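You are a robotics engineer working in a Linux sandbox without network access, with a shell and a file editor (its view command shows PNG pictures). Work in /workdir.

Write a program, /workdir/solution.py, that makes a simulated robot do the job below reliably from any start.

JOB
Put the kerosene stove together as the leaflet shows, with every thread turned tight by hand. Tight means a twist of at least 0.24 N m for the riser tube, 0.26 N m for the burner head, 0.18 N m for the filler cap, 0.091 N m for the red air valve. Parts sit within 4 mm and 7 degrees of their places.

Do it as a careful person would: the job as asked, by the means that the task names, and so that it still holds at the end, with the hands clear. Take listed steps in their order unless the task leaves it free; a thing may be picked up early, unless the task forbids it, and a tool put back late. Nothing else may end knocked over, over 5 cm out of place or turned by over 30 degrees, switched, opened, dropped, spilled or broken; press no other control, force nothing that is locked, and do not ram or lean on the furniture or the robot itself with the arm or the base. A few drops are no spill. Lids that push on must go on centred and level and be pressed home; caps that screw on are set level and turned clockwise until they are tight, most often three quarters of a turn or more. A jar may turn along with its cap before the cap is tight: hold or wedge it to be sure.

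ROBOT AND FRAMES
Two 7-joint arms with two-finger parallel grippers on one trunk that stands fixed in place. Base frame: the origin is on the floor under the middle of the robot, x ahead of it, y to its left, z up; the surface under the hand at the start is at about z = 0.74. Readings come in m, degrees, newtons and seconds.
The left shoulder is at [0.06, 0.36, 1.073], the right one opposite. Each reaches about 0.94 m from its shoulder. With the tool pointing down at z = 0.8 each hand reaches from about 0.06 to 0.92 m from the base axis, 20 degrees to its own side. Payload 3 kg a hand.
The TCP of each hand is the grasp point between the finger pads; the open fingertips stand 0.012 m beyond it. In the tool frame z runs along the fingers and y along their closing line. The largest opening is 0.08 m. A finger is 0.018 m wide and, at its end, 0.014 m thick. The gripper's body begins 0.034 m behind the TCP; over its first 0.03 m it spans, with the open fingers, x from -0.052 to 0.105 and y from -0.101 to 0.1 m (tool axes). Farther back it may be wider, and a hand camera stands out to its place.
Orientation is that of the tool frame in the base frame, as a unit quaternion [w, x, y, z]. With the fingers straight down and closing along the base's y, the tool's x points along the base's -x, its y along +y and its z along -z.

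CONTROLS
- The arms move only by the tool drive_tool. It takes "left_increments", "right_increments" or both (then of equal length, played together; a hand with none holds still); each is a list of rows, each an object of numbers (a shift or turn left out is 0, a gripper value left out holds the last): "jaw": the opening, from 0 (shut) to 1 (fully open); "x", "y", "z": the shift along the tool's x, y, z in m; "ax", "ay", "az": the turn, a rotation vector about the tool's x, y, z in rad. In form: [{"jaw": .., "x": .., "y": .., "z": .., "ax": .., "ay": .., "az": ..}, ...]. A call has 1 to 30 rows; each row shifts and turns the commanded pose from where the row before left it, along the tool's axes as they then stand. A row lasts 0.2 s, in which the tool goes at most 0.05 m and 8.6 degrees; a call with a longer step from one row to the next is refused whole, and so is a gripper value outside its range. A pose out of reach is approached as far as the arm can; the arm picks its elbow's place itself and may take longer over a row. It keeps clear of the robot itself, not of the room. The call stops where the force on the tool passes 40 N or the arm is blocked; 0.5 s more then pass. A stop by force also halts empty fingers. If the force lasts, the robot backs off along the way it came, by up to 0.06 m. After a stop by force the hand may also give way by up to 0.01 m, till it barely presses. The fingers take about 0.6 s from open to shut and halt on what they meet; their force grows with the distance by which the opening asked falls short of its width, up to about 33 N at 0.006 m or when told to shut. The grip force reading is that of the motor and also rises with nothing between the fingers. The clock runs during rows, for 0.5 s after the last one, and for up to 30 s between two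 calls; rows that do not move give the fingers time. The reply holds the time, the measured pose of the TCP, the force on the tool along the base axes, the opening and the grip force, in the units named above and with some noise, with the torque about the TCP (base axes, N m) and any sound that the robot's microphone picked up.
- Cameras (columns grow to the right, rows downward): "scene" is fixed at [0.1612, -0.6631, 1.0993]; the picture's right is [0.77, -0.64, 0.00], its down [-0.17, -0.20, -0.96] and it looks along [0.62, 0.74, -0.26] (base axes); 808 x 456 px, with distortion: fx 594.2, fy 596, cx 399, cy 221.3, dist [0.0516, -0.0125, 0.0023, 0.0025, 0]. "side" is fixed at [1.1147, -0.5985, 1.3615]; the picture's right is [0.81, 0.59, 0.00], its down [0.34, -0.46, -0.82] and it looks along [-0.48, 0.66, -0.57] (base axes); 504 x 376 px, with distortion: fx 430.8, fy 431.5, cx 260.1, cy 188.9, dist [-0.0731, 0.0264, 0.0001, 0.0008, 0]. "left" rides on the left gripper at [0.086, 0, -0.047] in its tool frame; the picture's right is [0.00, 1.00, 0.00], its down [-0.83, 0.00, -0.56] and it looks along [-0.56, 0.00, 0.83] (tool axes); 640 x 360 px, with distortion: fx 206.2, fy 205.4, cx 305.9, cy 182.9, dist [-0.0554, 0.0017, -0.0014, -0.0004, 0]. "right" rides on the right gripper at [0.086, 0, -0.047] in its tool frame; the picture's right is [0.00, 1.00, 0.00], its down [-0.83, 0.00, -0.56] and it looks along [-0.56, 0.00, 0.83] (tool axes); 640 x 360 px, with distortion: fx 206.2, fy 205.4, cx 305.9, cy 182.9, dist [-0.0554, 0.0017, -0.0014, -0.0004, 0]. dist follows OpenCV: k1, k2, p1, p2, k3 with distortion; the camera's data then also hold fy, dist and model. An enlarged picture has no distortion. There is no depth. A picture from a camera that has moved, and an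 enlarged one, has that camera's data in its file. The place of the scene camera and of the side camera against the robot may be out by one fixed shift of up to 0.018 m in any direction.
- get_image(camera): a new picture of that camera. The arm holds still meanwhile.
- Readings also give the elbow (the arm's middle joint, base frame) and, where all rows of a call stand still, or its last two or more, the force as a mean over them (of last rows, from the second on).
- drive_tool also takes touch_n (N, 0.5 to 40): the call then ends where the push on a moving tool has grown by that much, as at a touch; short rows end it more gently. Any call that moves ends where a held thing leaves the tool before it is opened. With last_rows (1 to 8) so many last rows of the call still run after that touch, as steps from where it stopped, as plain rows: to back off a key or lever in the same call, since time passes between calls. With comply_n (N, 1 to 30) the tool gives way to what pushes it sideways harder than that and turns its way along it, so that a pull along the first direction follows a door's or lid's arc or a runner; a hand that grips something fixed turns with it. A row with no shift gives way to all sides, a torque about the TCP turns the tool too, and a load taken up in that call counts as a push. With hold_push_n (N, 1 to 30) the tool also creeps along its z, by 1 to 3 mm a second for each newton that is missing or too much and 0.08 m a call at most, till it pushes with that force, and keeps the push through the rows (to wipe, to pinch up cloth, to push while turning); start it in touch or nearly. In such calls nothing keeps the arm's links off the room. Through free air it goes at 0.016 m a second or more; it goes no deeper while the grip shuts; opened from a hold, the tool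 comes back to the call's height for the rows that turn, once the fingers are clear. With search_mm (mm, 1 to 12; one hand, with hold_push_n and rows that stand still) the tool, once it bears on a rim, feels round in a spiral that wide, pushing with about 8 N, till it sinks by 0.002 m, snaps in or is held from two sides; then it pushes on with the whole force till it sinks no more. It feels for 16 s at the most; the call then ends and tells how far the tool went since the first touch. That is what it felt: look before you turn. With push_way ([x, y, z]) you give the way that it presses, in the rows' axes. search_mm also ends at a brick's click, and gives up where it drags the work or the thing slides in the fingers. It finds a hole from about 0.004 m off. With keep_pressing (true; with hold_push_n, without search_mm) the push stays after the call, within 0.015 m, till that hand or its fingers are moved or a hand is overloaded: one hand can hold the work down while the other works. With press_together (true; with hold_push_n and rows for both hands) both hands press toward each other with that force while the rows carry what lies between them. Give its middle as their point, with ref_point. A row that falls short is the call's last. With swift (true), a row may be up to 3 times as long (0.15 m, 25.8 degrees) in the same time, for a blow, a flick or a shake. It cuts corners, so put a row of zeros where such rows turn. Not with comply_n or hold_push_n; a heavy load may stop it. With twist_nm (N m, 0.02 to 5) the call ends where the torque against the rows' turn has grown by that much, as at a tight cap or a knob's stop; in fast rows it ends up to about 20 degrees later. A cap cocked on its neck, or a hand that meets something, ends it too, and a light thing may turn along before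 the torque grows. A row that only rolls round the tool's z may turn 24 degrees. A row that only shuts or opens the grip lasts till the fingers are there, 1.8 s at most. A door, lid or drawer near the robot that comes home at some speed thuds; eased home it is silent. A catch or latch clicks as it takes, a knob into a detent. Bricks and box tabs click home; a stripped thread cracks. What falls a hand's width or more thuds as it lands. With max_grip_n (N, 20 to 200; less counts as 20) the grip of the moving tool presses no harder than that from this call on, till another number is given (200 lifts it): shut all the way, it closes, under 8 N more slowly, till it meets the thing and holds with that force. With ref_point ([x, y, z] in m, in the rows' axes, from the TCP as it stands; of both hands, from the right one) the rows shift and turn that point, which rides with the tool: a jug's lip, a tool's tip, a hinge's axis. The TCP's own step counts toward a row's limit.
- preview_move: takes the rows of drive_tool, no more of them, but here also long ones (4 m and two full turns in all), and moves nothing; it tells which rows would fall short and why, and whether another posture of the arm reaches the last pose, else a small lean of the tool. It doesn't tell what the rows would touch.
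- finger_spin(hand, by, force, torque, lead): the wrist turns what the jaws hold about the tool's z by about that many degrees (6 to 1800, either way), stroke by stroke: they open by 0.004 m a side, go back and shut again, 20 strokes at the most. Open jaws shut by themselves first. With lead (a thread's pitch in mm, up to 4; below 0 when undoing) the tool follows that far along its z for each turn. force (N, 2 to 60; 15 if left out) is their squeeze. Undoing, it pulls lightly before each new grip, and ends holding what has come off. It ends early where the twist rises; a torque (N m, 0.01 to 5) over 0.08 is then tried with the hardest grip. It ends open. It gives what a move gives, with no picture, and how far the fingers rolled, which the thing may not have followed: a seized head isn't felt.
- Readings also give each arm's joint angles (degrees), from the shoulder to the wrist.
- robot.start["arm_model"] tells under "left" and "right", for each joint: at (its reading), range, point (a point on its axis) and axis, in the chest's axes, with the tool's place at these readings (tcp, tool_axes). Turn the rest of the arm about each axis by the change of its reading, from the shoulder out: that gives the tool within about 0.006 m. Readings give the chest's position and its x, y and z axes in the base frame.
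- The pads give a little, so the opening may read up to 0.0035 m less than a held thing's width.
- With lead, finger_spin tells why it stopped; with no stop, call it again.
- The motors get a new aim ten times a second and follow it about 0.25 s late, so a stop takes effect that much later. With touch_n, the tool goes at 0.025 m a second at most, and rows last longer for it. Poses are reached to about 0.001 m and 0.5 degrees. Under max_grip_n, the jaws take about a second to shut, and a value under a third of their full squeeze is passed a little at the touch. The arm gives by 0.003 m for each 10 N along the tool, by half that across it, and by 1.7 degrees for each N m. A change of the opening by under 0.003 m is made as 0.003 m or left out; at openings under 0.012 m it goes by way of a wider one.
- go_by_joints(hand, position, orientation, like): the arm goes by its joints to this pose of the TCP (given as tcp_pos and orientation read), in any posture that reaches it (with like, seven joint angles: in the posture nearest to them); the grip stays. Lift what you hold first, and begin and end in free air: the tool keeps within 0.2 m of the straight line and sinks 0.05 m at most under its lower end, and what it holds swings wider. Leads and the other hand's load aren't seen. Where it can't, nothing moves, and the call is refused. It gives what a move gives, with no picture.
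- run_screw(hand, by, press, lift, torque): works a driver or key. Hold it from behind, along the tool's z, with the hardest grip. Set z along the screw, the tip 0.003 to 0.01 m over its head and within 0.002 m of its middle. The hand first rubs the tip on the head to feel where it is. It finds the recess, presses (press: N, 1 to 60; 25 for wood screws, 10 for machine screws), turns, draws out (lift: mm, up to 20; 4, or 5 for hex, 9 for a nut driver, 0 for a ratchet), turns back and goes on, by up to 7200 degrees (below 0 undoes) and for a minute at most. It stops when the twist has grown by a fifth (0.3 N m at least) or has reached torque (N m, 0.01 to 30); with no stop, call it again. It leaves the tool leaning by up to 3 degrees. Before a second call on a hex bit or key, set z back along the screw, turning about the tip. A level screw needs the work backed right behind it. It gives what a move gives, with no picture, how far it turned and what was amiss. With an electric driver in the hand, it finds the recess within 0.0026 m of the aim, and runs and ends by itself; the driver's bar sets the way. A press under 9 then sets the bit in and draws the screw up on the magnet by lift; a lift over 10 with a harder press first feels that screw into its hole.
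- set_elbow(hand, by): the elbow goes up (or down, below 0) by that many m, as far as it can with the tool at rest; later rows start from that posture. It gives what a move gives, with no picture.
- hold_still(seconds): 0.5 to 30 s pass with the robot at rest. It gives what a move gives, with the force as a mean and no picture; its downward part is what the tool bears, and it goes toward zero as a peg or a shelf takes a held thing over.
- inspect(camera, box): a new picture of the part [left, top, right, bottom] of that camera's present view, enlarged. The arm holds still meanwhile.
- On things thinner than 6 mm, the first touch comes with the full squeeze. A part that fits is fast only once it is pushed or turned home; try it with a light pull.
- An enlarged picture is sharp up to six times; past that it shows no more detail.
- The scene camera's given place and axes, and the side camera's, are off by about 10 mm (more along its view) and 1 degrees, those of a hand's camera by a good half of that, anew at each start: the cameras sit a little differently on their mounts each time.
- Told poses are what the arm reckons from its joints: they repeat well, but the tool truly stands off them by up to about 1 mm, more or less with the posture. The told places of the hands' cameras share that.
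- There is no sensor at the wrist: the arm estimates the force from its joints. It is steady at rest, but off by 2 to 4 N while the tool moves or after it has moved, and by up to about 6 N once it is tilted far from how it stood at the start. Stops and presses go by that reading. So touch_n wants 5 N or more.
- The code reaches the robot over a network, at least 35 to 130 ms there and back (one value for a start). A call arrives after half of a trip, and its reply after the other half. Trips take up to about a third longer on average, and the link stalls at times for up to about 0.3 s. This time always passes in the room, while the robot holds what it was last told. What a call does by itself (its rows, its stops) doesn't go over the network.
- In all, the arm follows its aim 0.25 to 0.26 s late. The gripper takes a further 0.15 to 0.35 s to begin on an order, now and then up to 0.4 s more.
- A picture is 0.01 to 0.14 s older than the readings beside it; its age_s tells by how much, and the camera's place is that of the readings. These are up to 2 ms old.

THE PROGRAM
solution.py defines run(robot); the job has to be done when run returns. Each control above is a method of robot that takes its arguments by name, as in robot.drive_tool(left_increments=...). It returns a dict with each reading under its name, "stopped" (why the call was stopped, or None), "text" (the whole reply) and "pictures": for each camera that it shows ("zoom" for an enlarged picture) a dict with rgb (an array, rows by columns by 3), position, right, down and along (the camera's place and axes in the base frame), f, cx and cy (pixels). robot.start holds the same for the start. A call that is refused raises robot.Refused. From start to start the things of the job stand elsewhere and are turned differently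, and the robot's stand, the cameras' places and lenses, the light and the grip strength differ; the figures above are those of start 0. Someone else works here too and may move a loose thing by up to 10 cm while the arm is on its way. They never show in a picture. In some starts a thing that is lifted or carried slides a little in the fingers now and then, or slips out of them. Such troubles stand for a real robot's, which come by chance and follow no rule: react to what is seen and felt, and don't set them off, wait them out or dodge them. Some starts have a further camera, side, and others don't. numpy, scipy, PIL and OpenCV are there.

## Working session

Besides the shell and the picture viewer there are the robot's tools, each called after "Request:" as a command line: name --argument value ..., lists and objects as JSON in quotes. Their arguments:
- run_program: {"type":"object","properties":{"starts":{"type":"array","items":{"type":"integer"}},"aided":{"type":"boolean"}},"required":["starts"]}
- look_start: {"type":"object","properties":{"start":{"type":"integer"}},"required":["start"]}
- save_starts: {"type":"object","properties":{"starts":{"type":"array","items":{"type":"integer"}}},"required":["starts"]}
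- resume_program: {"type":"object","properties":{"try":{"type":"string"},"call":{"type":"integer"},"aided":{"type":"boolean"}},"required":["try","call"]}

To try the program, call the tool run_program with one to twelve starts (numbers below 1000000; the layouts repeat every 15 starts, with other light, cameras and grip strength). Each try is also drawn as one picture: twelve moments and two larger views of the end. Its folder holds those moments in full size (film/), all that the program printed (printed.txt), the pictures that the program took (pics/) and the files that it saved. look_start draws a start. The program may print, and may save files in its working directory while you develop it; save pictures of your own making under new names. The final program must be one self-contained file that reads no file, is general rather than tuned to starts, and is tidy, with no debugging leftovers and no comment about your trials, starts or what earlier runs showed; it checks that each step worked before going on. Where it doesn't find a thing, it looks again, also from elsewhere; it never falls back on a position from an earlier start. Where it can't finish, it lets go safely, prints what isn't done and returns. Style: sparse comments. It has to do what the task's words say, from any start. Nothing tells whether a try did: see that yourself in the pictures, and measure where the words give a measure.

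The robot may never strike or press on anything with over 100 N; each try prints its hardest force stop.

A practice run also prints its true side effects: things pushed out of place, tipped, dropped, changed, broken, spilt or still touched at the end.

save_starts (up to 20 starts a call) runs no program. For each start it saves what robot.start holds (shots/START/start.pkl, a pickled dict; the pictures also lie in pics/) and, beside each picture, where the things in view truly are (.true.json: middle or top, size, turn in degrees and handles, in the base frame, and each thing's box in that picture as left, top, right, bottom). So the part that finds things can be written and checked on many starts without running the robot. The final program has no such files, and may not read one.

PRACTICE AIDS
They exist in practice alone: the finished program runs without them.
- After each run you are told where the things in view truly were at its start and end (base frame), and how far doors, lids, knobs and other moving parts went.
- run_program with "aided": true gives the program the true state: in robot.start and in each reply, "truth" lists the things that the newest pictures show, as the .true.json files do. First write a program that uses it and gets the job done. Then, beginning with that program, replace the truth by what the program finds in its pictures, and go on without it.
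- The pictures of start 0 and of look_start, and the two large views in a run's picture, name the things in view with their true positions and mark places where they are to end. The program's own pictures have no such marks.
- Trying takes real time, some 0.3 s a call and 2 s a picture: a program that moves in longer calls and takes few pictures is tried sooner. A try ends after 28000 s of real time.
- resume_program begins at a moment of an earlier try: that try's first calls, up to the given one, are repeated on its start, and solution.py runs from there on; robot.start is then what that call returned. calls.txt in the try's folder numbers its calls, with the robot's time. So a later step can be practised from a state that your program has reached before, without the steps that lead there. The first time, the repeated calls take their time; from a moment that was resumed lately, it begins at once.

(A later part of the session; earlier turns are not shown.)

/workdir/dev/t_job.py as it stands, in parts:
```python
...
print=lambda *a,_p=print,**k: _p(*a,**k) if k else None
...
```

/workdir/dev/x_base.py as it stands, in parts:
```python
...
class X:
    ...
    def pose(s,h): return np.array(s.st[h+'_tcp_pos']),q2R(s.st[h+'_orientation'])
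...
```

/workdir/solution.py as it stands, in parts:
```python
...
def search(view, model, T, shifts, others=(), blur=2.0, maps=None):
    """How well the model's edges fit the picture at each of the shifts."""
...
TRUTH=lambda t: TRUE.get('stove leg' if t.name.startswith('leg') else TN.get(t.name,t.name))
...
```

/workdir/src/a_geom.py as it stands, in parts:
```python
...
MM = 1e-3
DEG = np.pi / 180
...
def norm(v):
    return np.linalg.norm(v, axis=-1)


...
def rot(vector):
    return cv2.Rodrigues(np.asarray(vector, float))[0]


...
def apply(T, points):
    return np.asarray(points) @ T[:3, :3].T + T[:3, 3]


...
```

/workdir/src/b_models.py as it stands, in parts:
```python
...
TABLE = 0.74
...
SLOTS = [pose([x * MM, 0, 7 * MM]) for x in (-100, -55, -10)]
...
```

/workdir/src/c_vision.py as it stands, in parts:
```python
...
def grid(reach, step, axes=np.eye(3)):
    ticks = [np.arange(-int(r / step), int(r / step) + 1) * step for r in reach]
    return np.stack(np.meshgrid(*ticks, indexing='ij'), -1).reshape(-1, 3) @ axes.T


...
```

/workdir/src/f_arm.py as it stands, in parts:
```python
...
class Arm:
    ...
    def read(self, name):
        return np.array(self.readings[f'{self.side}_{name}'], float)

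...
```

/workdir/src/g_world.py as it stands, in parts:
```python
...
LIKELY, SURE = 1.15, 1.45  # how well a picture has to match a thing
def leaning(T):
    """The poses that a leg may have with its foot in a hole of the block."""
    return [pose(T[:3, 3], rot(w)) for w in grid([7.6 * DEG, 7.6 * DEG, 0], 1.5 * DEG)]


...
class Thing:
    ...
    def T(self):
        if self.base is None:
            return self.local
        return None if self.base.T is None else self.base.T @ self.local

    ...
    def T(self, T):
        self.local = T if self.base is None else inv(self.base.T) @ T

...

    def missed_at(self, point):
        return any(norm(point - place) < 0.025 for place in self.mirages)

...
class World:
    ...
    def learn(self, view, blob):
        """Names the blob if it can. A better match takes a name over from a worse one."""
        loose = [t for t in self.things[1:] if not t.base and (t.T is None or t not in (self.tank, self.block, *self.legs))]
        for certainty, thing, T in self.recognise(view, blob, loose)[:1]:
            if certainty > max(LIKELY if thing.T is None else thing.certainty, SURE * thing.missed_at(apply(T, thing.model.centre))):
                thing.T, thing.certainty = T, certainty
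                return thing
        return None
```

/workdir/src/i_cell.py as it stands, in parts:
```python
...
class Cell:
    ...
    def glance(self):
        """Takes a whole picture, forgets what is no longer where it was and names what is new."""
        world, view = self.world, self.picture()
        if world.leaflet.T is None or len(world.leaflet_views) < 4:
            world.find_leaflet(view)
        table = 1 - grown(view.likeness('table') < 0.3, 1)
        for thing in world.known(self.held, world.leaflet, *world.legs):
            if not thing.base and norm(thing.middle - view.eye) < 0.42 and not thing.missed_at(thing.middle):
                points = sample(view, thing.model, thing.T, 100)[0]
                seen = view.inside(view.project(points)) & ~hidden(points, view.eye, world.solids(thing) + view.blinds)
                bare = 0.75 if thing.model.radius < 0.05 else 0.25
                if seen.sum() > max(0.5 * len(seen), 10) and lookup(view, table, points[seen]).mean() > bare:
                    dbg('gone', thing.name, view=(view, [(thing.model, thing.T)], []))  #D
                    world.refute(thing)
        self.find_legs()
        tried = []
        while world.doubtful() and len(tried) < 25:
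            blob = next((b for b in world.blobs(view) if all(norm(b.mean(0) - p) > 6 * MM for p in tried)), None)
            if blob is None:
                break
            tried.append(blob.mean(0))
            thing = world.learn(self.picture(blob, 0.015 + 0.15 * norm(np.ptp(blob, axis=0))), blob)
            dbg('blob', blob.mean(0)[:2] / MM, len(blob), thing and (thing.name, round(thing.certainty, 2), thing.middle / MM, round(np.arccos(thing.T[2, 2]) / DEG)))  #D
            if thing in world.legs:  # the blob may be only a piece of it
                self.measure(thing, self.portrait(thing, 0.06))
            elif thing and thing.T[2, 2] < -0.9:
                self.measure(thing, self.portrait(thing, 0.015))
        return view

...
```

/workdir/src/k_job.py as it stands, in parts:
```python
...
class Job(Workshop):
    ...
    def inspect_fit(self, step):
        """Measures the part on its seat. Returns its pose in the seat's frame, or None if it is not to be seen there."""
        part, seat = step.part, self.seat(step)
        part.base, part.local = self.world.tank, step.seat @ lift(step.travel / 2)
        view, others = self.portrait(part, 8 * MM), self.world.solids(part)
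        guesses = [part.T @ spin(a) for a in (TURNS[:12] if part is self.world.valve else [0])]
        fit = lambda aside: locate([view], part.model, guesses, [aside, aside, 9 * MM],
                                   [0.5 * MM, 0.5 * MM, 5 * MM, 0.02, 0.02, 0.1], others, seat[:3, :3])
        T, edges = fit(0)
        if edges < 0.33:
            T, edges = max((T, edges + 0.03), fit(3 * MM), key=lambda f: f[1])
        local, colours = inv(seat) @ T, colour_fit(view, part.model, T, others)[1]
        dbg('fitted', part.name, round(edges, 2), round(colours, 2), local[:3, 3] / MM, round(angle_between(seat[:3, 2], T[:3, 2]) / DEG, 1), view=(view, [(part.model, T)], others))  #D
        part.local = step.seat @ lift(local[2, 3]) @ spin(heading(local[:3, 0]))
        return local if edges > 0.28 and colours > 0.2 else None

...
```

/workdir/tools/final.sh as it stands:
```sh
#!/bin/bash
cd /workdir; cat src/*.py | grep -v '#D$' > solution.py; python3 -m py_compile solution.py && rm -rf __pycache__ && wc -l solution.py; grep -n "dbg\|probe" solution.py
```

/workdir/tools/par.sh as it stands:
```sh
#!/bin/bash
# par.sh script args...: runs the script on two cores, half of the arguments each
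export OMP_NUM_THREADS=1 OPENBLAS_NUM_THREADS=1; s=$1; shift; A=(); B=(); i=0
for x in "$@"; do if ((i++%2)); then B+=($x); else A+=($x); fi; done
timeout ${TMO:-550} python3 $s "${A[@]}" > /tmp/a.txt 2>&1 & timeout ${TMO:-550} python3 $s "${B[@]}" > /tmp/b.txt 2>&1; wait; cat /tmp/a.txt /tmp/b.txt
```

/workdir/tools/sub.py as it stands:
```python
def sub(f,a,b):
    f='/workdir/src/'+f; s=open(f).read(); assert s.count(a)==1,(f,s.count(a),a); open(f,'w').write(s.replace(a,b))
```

```bash
cd /workdir && grep -B6 -A8 "v160" runs/035_start108/log.txt | grep -v traced | cut -c1-170; echo; grep -B14 -A3 "does not go onto" runs/042_start130/log.txt | grep -v traced | cut -c1-190; echo; grep -B5 -A1 "grip on the leg 3" runs/042_start143/log.txt | grep -v traced | cut -c1-190
```

```text
#1319 2192s/2975 in hand leg 2 0.65 0.7 [1.19 -0.22 0.61] [0.07 0.08 -0.12] [v158]
#1321 2192s/2978 tank 0.53 [0.11 -0.34 0.01] [-0.03 -0.02 -0.01] [773.95 178.27 738.56] [v159]
#1326 2200s/2984 above [-0.08 -0.29 -0.1 ] [-3.1 -1.1 -0.5] 
#1328 2203s/2990 inserted 27.6 [0.21 -0.22 27.6 ] [-3.1 -0.7 -1. ] 
#1329 2222s/3039 searched -1.7 [-4.68 3.05 -1.68] [-8. 0.6 4. ] 
#1334 2227s/3048 fitted leg 2 0.37 0.5 [1.45 -0.03 -8.55] 0.8 [v160]
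#1334 2227s/3048 CHECKPOINT return_block 
#1334 2227s/3048 CHECKPOINT carry_out leg 3 
#1334 2227s/3048 take leg 3 right 0.46 pitch -10 [0.56 0. 140.65] lean 10 10 goal [709.09 118.76 786.48] 0 
#1348 2250s/3071 measure leg 3 0.59 0.92 [2.83 -2.8 0.17] [818.79 -180.83 748.29] [v161]
#1350 2256s/3075 at grasp [-0.14 1.19 -0.34] [1.6 -0.9 0.6] 
#1355 2262s/3079 gripped 8.9 9.2 35.8 [1.1 -0.7 -0.7] 

#275 444s/879 in hand air valve 0.16 0.46 [3.93 -0.25 1.82] [0.12 6.57 0.66] [v27]
#277 444s/888 tank 0.52 [-0.55 -1.25 -1. ] [-0.01 0.17 0. ] [694.82 171.77 738.94] [v28]
#280 457s/892 above [0.01 -0.14 -0.11] [1.5 -3.2 1.9] 
#281 460s/895 inserted 5.0 [-0.26 -0.3 4.99] [1.8 0.3 3.2] 
#285 464s/915 in hand air valve 0.4 0.42 [-0.75 -0.02 -0.55] [0.16 -4.17 0.4 ] [v29]
#287 464s/923 tank 0.49 [0.07 0.12 0.34] [-0.04 0.08 -0.12] [694.89 171.89 739.28] [v30]
#292 480s/930 above [0.48 0.22 0.38] [0.9 0.2 2.1] 
#293 482s/931 inserted 8.6 [0.58 0.13 8.58] [1.1 -0.1 2.2] 
#297 485s/944 in hand air valve 0.42 0.42 [-0.04 -0.02 -0.04] [0.01 -0.3 0.03] [v31]
#299 485s/952 tank 0.5 [-0.08 -0.17 0.08] [-0.04 -0.06 0.07] [694.81 171.72 739.36] [v32]
#304 501s/959 above [0.29 0.1 0.05] [-0.5 -0.8 0.3] 
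#305 502s/961 inserted 7.5 [-0.14 -0.46 7.46] [-0.4 -1.4 0.3] 
#307 505s/964 MISHAP the air valve does not go onto its seat 
--
#627 1054s/1465 tank 0.39 [2.58 -8.15 -0.64] [0.03 0.2 -0.86] [698.04 164.5 739.35] [v62]
#632 1061s/1473 above [0.24 0.05 0.62] [3.2 4. 6.1] 
#634 1064s/1476 inserted 35.6 [8.99 20.9 27.42] [3.1 -0.1 -0.4] 
#635 1081s/1500 searched 34.1 [11.77 19.74 25.31] [3.4 5.8 3.1] 
#639 1084s/1505 in hand plunger 0.59 0.59 [-0.66 0.58 -3.55] [-0.13 2.96 0.46] [v63]
#641 1084s/1507 tank 0.4 [-1.26 0.89 0.2 ] [-0.02 0.34 -0.04] [696.78 165.39 739.55] [v64]
#646 1092s/1514 above [0.03 -0.11 0.12] [5.2 0.1 2.3] 
#648 1094s/1518 inserted 35.1 [9.46 20.77 26.64] [3.8 -0.2 -0.9] 
#649 1112s/1541 searched 33.5 [11.66 18.58 25.52] [3.4 3.6 4.3] 
#653 1115s/1546 in hand plunger 0.59 0.59 [-0.92 -0.2 -2.95] [0.02 2.64 -0.1 ] [v65]
#655 1115s/1548 tank 0.4 [1.07 0.69 -0.02] [0.03 -0.63 0.23] [697.85 166.08 739.53] [v66]
#660 1123s/1554 above [0.09 0.4 0.22] [3.9 -1.6 -1.2] 
#662 1125s/1556 inserted 34.5 [8.92 20.91 25.92] [3.8 -1.4 -0.6] 
#663 1143s/1580 searched 33.7 [12.05 18.94 25.32] [6.6 5.3 2.6] 
#665 1145s/1586 MISHAP the plunger does not go onto its seat 

#1399 2365s/2855 CHECKPOINT carry_out leg 3 
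#1399 2365s/2856 take leg 3 right 0.28 pitch 0 [0. 0. 140.7] lean 0 0 goal [655.61 133.93 787.75] 0 
#1407 2373s/2864 measure leg 3 0.51 0.87 [-1.77 4.58 -2.17] [711.08 -216.83 759.59] [v153]
#1410 2379s/2868 at grasp [0.2 0.22 0.39] [1.3 -2.1 0.9] 
#1411 2381s/2870 gripped 13.7 9.2 43.9 [1.5 -2.1 0.8] 
#1414 2384s/2873 MISHAP the grip on the leg 3 failed 
#1414 2384s/2873 take leg 3 right 0.46 pitch -10 [0.56 0. 140.65] lean 7 10 goal [655.61 133.93 787.75] 0 
#1420 2388s/2879 measure leg 3 0.53 0.87 [0.22 1.63 -2.73] [711.52 -216.77 756.8 ] [v154]
#1422 2394s/2882 at grasp [0.15 -0.35 -0.16] [-1.2 -1.6 2.6] 
#1423 2395s/2884 gripped 14.1 9.2 43.9 [-1.7 -2.7 3.3] 
#1426 2400s/2888 MISHAP the grip on the leg 3 failed 
#1426 2400s/2888 take leg 3 right 0.46 pitch 10 [-0.56 0. 140.65] lean 12 10 goal [655.61 133.93 787.75] 0 
#1432 2404s/2894 measure leg 3 0.59 0.81 [-0.22 -0.17 -3.91] [711.24 -216.42 752.91] [v155]
#1434 2409s/2897 at grasp [0.16 0.11 0.01] [0.5 -1.3 2.7] 
#1435 2410s/2898 gripped 13.7 9.2 44.0 [0.7 -1.2 2.7] 
#1438 2414s/2901 MISHAP the grip on the leg 3 failed 
#1438 2414s/2902 take leg 3 right 0.62 pitch -20 [1.09 0. 139.01] lean 18 20 goal [655.61 133.93 787.75] 0 
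```

```bash
cd /workdir && grep -E "leg 3|calibrated" runs/042_start143/log.txt | cut -c1-170 | head -20; echo; grep -v -E "traced|twist|CHECKP" runs/042_start130/log.txt | awk '{n=substr($1,2)+0} (n<20&&/calib/)||(n>=255&&n<=275)||(n>=307&&n<=420)||(n>=590&&n<=720)' | cut -c1-175
```

```text
#7 5s/13 calibrated left 0.49 [1.6 4.68 -14.42] [-0.49 -0.38 0.06] 
#14 11s/26 calibrated right 0.51 [4.45 -2.67 0.62] [-0.28 -0.18 0.17] 
#651 1110s/1514 take leg 3 right -2.7 pitch 40 [-2.06 0. 130.95] lean 40 46 goal [971.89 -337.36 747. ] 86 
#659 1127s/1527 measure leg 3 0.49 0.78 [1.89 0.81 0.53] [712.69 -230.57 746.56] [v69]
#669 1139s/1539 in hand leg 3 0.44 0.55 [-2.95 0.19 -3.15] [-0.17 -4.3 0.14] [v70]
#671 1139s/1543 in hand leg 3 0.55 0.55 [0. -0.02 -0.05] [0.06 0.08 -0.04] [v71]
#697 1204s/1616 take leg 3 right -2.69 pitch 40 [-2.06 0. 130.95] lean 41 46 goal [971.66 -337.22 747. ] 86 
#705 1219s/1626 measure leg 3 0.47 0.76 [0.01 7.94 -3.1 ] [712.08 -219.39 747.87] [v74]
#716 1233s/1639 in hand leg 3 0.57 0.58 [4.91 0.51 -4.29] [-0.1 4.76 0.11] [v75]
#725 1253s/1662 in hand leg 3 0.54 0.52 [-0.05 0.33 -1.03] [-0.08 1.16 0.08] [v76]
#739 1281s/1696 in hand leg 3 0.61 0.6 [0.01 0.06 -0.95] [-0. 0.82 0. ] [v77]
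#1399 2365s/2855 CHECKPOINT carry_out leg 3 
#1399 2365s/2856 take leg 3 right 0.28 pitch 0 [0. 0. 140.7] lean 0 0 goal [655.61 133.93 787.75] 0 
#1407 2373s/2864 measure leg 3 0.51 0.87 [-1.77 4.58 -2.17] [711.08 -216.83 759.59] [v153]
#1414 2384s/2873 MISHAP the grip on the leg 3 failed 
#1414 2384s/2873 take leg 3 right 0.46 pitch -10 [0.56 0. 140.65] lean 7 10 goal [655.61 133.93 787.75] 0 
#1420 2388s/2879 measure leg 3 0.53 0.87 [0.22 1.63 -2.73] [711.52 -216.77 756.8 ] [v154]
#1426 2400s/2888 MISHAP the grip on the leg 3 failed 
#1426 2400s/2888 take leg 3 right 0.46 pitch 10 [-0.56 0. 140.65] lean 12 10 goal [655.61 133.93 787.75] 0 
#1432 2404s/2894 measure leg 3 0.59 0.81 [-0.22 -0.17 -3.91] [711.24 -216.42 752.91] [v155]

#7 5s/12 calibrated left 0.5 [-3.26 -4.14 -0.39] [-0.01 -0.26 -0.29] 
#14 11s/27 calibrated right 0.51 [1.82 -5.92 -8.37] [-0.76 -0.81 0.64] 
#257 415s/848 rivals [0.52, 0.52] [8.56 8.56] 
#257 415s/848 measure air valve 0.52 0.92 [-0.68 -0.77 -0.41] [593.06 416.22 746.78] [v26]
#260 421s/851 at grasp [-0.43 0.5 0.02] [1.2 0.1 -1.3] 
#263 426s/854 table -0.4 [1.5 0.1 -0.2] 
#264 427s/855 gripped 27.0 27.7 29.9 [1.8 0.1 -0.4] 
#275 444s/879 in hand air valve 0.16 0.46 [3.93 -0.25 1.82] [0.12 6.57 0.66] [v27]
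#307 505s/964 MISHAP the air valve does not go onto its seat 
#317 523s/987 in hand air valve 0.41 0.43 [-0.08 -0.04 -0.04] [0.03 -0.63 0.07] [v33]
#319 533s/996 set down 3.2 [0.4 -1.1 0.3] 
#324 538s/1001 rivals [0.55, 0.55] [9.13 9.13] 
#324 538s/1001 measure air valve 0.55 0.94 [-4.08 -0.97 0.37] [679.42 -57.69 746.29] [v34]
#324 538s/1001 take air valve right 1.84 pitch -90 [0. 10.2 13.5] lean 1 90 goal [726.89 128.45 855.82] 0 
#337 566s/1018 rivals [0.56, 0.56] [9.05 9.05] 
#337 566s/1018 measure air valve 0.56 0.94 [2.26 -0.51 -0.24] [681.68 -58.22 746.07] [v35]
#339 572s/1020 at grasp [-0.61 -0.01 -0.01] [0.3 0. 1.3] 
#342 577s/1023 table -0.2 [0.8 -0.8 -0.6] 
#343 578s/1024 gripped 26.6 27.7 30.4 [0.9 -0.9 -0.9] 
#356 599s/1050 in hand air valve 0.39 0.41 [-0.87 0.33 -0.13] [-0. -0.72 -1.04] [v36]
#358 599s/1058 tank 0.51 [2.04 -0.83 -0.34] [0.02 0.13 0.06] [696.85 170.89 739.02] [v37]
#360 610s/1060 above [-0.06 -0.18 0.02] [0.4 3. -0.6] 
#361 614s/1063 inserted 0.2 [0.15 -0.01 0.16] [0.1 0.7 -1. ] 
#364 619s/1066 tighten air valve left 1.26 180 [0. 0. 14.2] 
#377 640s/1079 tank 0.54 [-1.67 2.33 0.85] [-0.05 -0.12 0.03] [695.18 173.22 739.87] [v38]
#378 640s/1080 fitted air valve 0.48 0.7 [0.35 -0.01 2.66] 2.2 [v39]
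#381 646s/1082 at grasp [0.38 0.25 -0.28] [0.6 -1.4 -0.4] 
#382 647s/1083 gripped 11.5 11.6 30.5 [1.1 -2.8 -0.3] 
#392 666s/1106 tank 0.59 [0.05 -0.45 0.08] [-0.06 -0.02 -0.03] [695.23 172.76 739.96] [v40]
#393 666s/1110 fitted air valve 0.35 0.72 [-0.08 0.27 2.5 ] 1.0 [v41]
#404 687s/1130 tank 0.58 [-0.11 -0.17 0.27] [-0.01 -0.03 0.03] [695.12 172.59 740.22] [v42]
#405 687s/1131 fitted air valve 0.38 0.74 [0.1 -0.04 1.86] 1.5 [v43]
#594 992s/1416 blob [724.48 -143.69] 284 ('plunger', 1.43, ([721.88, -138.1 , 751.46]), 83) 
#594 992s/1416 take plunger left 1.73 pitch 70 [-3.01 0. 60.39] lean 13 93 goal [720.11 230.6 826.48] 40 
#602 1015s/1429 blob [710.91 93.78] 308 None 
#603 1015s/1432 explore plunger 0.59 [1. 0.68] 0 False [721.8 -138.95 752.28] [-0.76 0.65 0.01] [(723, -140, 752, 90)] [v59]
#603 1015s/1432 rivals [0.55, 0.59, 0.55] [8.29 8.84 8.29] 
#603 1015s/1432 measure plunger 0.55 0.67 [-0.2 -0.77 -0.09] [746.26 -160.17 750.76] [v60]
#608 1025s/1437 at grasp [-0.54 -0.17 -0.25] [2.5 -0.7 1.1] 
#612 1030s/1439 gripped 17.8 18.9 29.9 [-0.1 -1.9 -0.5] 
#625 1054s/1463 in hand plunger 0.57 0.57 [1.3 -0.42 -1.78] [0.1 1.63 -0.29] [v61]
#627 1054s/1465 tank 0.39 [2.58 -8.15 -0.64] [0.03 0.2 -0.86] [698.04 164.5 739.35] [v62]
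#632 1061s/1473 above [0.24 0.05 0.62] [3.2 4. 6.1] 
#634 1064s/1476 inserted 35.6 [8.99 20.9 27.42] [3.1 -0.1 -0.4] 
#635 1081s/1500 searched 34.1 [11.77 19.74 25.31] [3.4 5.8 3.1] 
#639 1084s/1505 in hand plunger 0.59 0.59 [-0.66 0.58 -3.55] [-0.13 2.96 0.46] [v63]
#641 1084s/1507 tank 0.4 [-1.26 0.89 0.2 ] [-0.02 0.34 -0.04] [696.78 165.39 739.55] [v64]
#646 1092s/1514 above [0.03 -0.11 0.12] [5.2 0.1 2.3] 
#648 1094s/1518 inserted 35.1 [9.46 20.77 26.64] [3.8 -0.2 -0.9] 
#649 1112s/1541 searched 33.5 [11.66 18.58 25.52] [3.4 3.6 4.3] 
#653 1115s/1546 in hand plunger 0.59 0.59 [-0.92 -0.2 -2.95] [0.02 2.64 -0.1 ] [v65]
#655 1115s/1548 tank 0.4 [1.07 0.69 -0.02] [0.03 -0.63 0.23] [697.85 166.08 739.53] [v66]
#660 1123s/1554 above [0.09 0.4 0.22] [3.9 -1.6 -1.2] 
#662 1125s/1556 inserted 34.5 [8.92 20.91 25.92] [3.8 -1.4 -0.6] 
#663 1143s/1580 searched 33.7 [12.05 18.94 25.32] [6.6 5.3 2.6] 
#665 1145s/1586 MISHAP the plunger does not go onto its seat 
#674 1161s/1602 in hand plunger 0.61 0.61 [-0.88 -0.17 -0.64] [0.04 0.62 -0.2 ] [v67]
#676 1164s/1606 set down 0.5 [-0.6 -2. 2.5] 
#681 1170s/1612 explore plunger 0.65 [1. 0.61] 0 False [647.45 525.13 752.42] [0.86 -0.5 0.01] [(648, 524, 752, 90)] [v68]
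#681 1170s/1613 rivals [0.42, 0.65, 0.42] [6.44 9.89 6.43] 
#681 1170s/1613 measure plunger 0.65 0.61 [2.43 0.37 0.07] [619.53 541.47 751.82] [v69]
#681 1170s/1613 take plunger left 1.68 pitch 50 [-5.45 0. 61.36] lean 40 10 goal [723.04 223.67 826.1 ] 40 
#688 1178s/1621 explore plunger 0.58 [1. 0.66] 1 False [648.06 524.7 752.6 ] [0.86 -0.51 -0. ] [(648, 524, 752, 90)] [v70]
#688 1178s/1622 rivals [0.57, 0.58, 0.57] [8.74 8.79 8.72] 
#688 1178s/1622 measure plunger 0.57 0.7 [0.44 -0.35 0.49] [619.99 541.17 752.49] [v71]
#690 1185s/1625 at grasp [0.69 -0.16 -0.09] [0.7 -1.9 -0.7] 
#692 1187s/1627 gripped 17.8 18.9 29.8 [0.7 -2.1 -1. ] 
#696 1194s/1633 STOP drive_tool stopped in row 8 (left hand): the held thing left the tool; the commanded pose is now the measured one heard: thud 
#697 1196s/1635 slipped plunger 0.0 
#697 1196s/1635 MISHAP the plunger slipped out of the fingers 
#704 1201s/1641 blob [749.58 293.87] 268 ('plunger', 1.33, ([753.16, 295.13, 750.16]), 82) 
#704 1201s/1641 take plunger left 2.09 pitch -70 [8.01 0. 63.39] lean 19 30 goal [723.04 223.67 826.1 ] 40 
#712 1222s/1653 blob [720.49 246.47] 194 None 
#713 1222s/1655 blob [732.94 -182.24] 62 None 
#714 1222s/1656 blob [779.86 195.64] 129 None 
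#715 1222s/1658 blob [760.21 -164.72] 52 None 
#716 1222s/1662 explore plunger 0.7 [1. 0.65] 0 False [751.4 295.47 752.35] [1. 0.06 -0. ] [(753, 294, 752, 90)] [v72]
#716 1222s/1662 rivals [0.59, 0.7, 0.59] [8.93 10.58 8.93] 
#716 1222s/1662 measure plunger 0.7 0.65 [-2.18 0.24 0.05] [718.5 293.28 752.02] [v73]
#718 1233s/1666 at grasp [0.65 -0.13 0.11] [1.6 0. -0.5] 
```

```bash
cd /workdir && grep -v -E "traced|twist" runs/042_start143/log.txt | awk '{n=substr($1,2)+0} (n>=739&&n<=760)' | cut -c1-175; grep -n "missed_at\|mirages\|leaning(" src/*.py
python3 - <<'E'
exec(open('tools/sub.py').read())
sub('g_world.py','''    return [pose(T[:3, 3], rot(w)) for w in grid([7.6 * DEG, 7.6 * DEG, 0], 1.5 * DEG)]''',
'''    return [pose([*T[:2, 3], TABLE + SLOTS[0][2, 3]], rot(w)) for w in grid([7.6 * DEG, 7.6 * DEG, 0], 1.5 * DEG)]''')
sub('g_world.py','''    def missed_at(self, point):
        return any(norm(point - place) < 0.025 for place in self.mirages)''','''    def misses_at(self, point):
        return sum(norm(point - place) < 0.025 for place in self.mirages)''')
sub('g_world.py','''            if certainty > max(LIKELY if thing.T is None else thing.certainty, SURE * thing.missed_at(apply(T, thing.model.centre))):
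''','''            least = LIKELY + (SURE - LIKELY) * thing.misses_at(apply(T, thing.model.centre))
            if certainty > max(least, 0 if thing.T is None else thing.certainty):
''')
sub('i_cell.py','thing.missed_at(thing.middle)','thing.misses_at(thing.middle)')
sub('k_job.py','''        return local if edges > 0.28 and colours > 0.2 else None''','''        return local if edges > 0.28 and colours > 0.2 and local[2, 3] > -4.5 * MM else None''')
E
grep -n "missed_at\|misses_at" src/*.py dev/*.py
```

```text
#739 1281s/1696 in hand leg 3 0.61 0.6 [0.01 0.06 -0.95] [-0. 0.82 0. ] [v77]
#744 1289s/1702 above [-0.31 -0.76 -0.13] [-1.1 -1.7 2.6] 
#745 1291s/1703 STOP drive_tool stopped in row 7 (right hand): the held thing left the tool; the commanded pose is now the measured one 
#746 1292s/1704 inserted 14.7 [-0.21 -0.36 14.67] [-1.5 -0.9 2.4] 
#756 1304s/1712 blob [839.94 -345.48] 225 ('plunger', 1.55, ([842.29, -346.62, 748.84]), 88) 
#756 1304s/1713 take plunger right 1.97 pitch -80 [3.15 0. 59.86] lean 8 92 goal [671.58 7.05 826.75] 40 
src/g_world.py:8:def leaning(T):
src/g_world.py:40:        self.mirages = []  # places where it seemed to be and was not
src/g_world.py:74:    def missed_at(self, point):
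src/g_world.py:75:        return any(norm(point - place) < 0.025 for place in self.mirages)
src/g_world.py:181:        thing.mirages.append(thing.middle)
src/g_world.py:304:            if certainty > max(LIKELY if thing.T is None else thing.certainty, SURE * thing.missed_at(apply(T, thing.model.centre))):
src/i_cell.py:112:            if not thing.base and norm(thing.middle - view.eye) < 0.42 and not thing.missed_at(thing.middle):
src/i_cell.py:219:        guesses = leaning(thing.T) if thing.base is self.world.block else thing.rolled(guesses)
src/g_world.py:74:    def misses_at(self, point):
src/g_world.py:304:            least = LIKELY + (SURE - LIKELY) * thing.misses_at(apply(T, thing.model.centre))
src/i_cell.py:112:            if not thing.base and norm(thing.middle - view.eye) < 0.42 and not thing.misses_at(thing.middle):
```

```bash
cd /workdir && TMO=400 tools/par.sh dev/t_job.py 0 10 2>&1 | cut -c1-200; tools/final.sh; rm -rf bak/src_044; cp -r src bak/src_044; cp solution.py bak/solution_044_clean.py; python3 - <<'E'
import ast,re,collections
s=open('/workdir/solution.py').read(); t=ast.parse(s)
names=collections.Counter(re.findall(r'[A-Za-z_]\w*',s))
print('once:',[n.name for n in ast.walk(t) if isinstance(n,(ast.FunctionDef,ast.ClassDef)) and names[n.name]<2])
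print('consts:',[x.id for n in t.body if isinstance(n,ast.Assign) for y in n.targets for x in ast.walk(y) if isinstance(x,ast.Name) and names[x.id]<2])
print([l for l in s.split('\n') if re.search(r'open\(|pickle|truth|TRUTH|#D|imwrite|near_edges',l)])
print(max(map(len,s.split('\n'))))
E
head -24 solution.py
```

```text
0 OK 30 relay riser tube r8.6 to [ 0.65 -0.53] tilt 90; (air valve 2.0/-90); make way plunger [block]; shift block [822, -273] [807, -378] 0 []; shift block [807, -378] [822, -273] 0 []; (riser tube 1
10 OK 34 (air valve 2.1/-90); relay plunger r1.5 to [ 0.64 -0.1 ] tilt 0; relay riser tube l4.4 to [ 0.65 -0.11] tilt 90; make way inner flame cap [block]; shift block [820, -195] [760, -300] 0 []; (i
2649 solution.py
once: ['run']
consts: []
[]
143
"""Assembles the kerosene stove in the order of its leaflet.

Every part has a 3-D model. The hand cameras are calibrated on the fingers, parts are found by
colour and measured by fitting their models to the edges in enlarged pictures. Grasps and paths
are chosen with a model of the arms and of the things on the table.
"""
import collections
import contextlib
import functools
import itertools

import cv2
import numpy as np
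from scipy.spatial import ConvexHull, cKDTree
from scipy.spatial.transform import Rotation

MM = 1e-3
DEG = np.pi / 180
EX, EY, EZ = np.eye(3)
EYE = np.eye(4)


# ---------------------------------------------------------------- poses
```

Request:
run_program --starts '[148,149,150,151,152,153,154,155,156,157,158,159]'

```text
start 148: the simulator could not run this start; take another

start 149: the simulator could not run this start; take another

start 150: the simulator could not run this start; take another

start 151: the simulator could not run this start; take another

start 152: the simulator could not run this start; take another

start 153: the simulator could not run this start; take another

start 154: the simulator could not run this start; take another

start 155: the simulator could not run this start; take another

start 156: the simulator could not run this start; take another

start 157: the simulator could not run this start; take another

start 158: the simulator could not run this start; take another

start 159: the simulator could not run this start; take another
```

```bash
cd /workdir; uptime; ls -d runs/04[3-9]* ; for d in runs/044*; do echo $d; ls -la $d | head; done 2>/dev/null | head -40; df -h /workdir /tmp | tail -2; free -m; ps aux --sort=-%cpu | head -8 | cut -c1-160; cmp solution.py bak/solution_044_clean.py && echo same
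```

```text
 03:35:49 up  4:35,  0 users,  load average: 0.55, 0.34, 0.57
runs/043_start125
runs/043_start126
runs/043_start127
runs/043_start128
runs/043_start129
runs/043_start131
runs/043_start132
runs/043_start133
runs/043_start134
runs/043_start135
runs/044*
/dev/vda        252G   18G   64G  23% /
/dev/vda        252G   18G   64G  23% /
               total        used        free      shared  buff/cache   available
Mem:            3984         385        3355          13         518        3599
Swap:              0           0           0
USER       PID %CPU %MEM    VSZ   RSS TTY      STAT START   TIME COMMAND
root      7123  0.7  0.0      0     0 ?        I    02:18   0:32 [kdamond.0]
root         1  0.5  0.3  65640 13548 ?        S<Ll  2026   1:37 /process_api --firecracker-init --addr 0.0.0.0:2024 --max-ws-buffer-size 32768 --block-local-co
root      7365  0.0  0.0      0     0 ?        I    03:17   0:00 [kworker/1:0-mm_percpu_wq]
root        43  0.0  0.0      0     0 ?        SN    2026   0:04 [khugepaged]
root      7368  0.0  0.0      0     0 ?        I    03:17   0:00 [kworker/0:0-mm_percpu_wq]
root        15  0.0  0.0      0     0 ?        I     2026   0:01 [rcu_preempt]
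same
```

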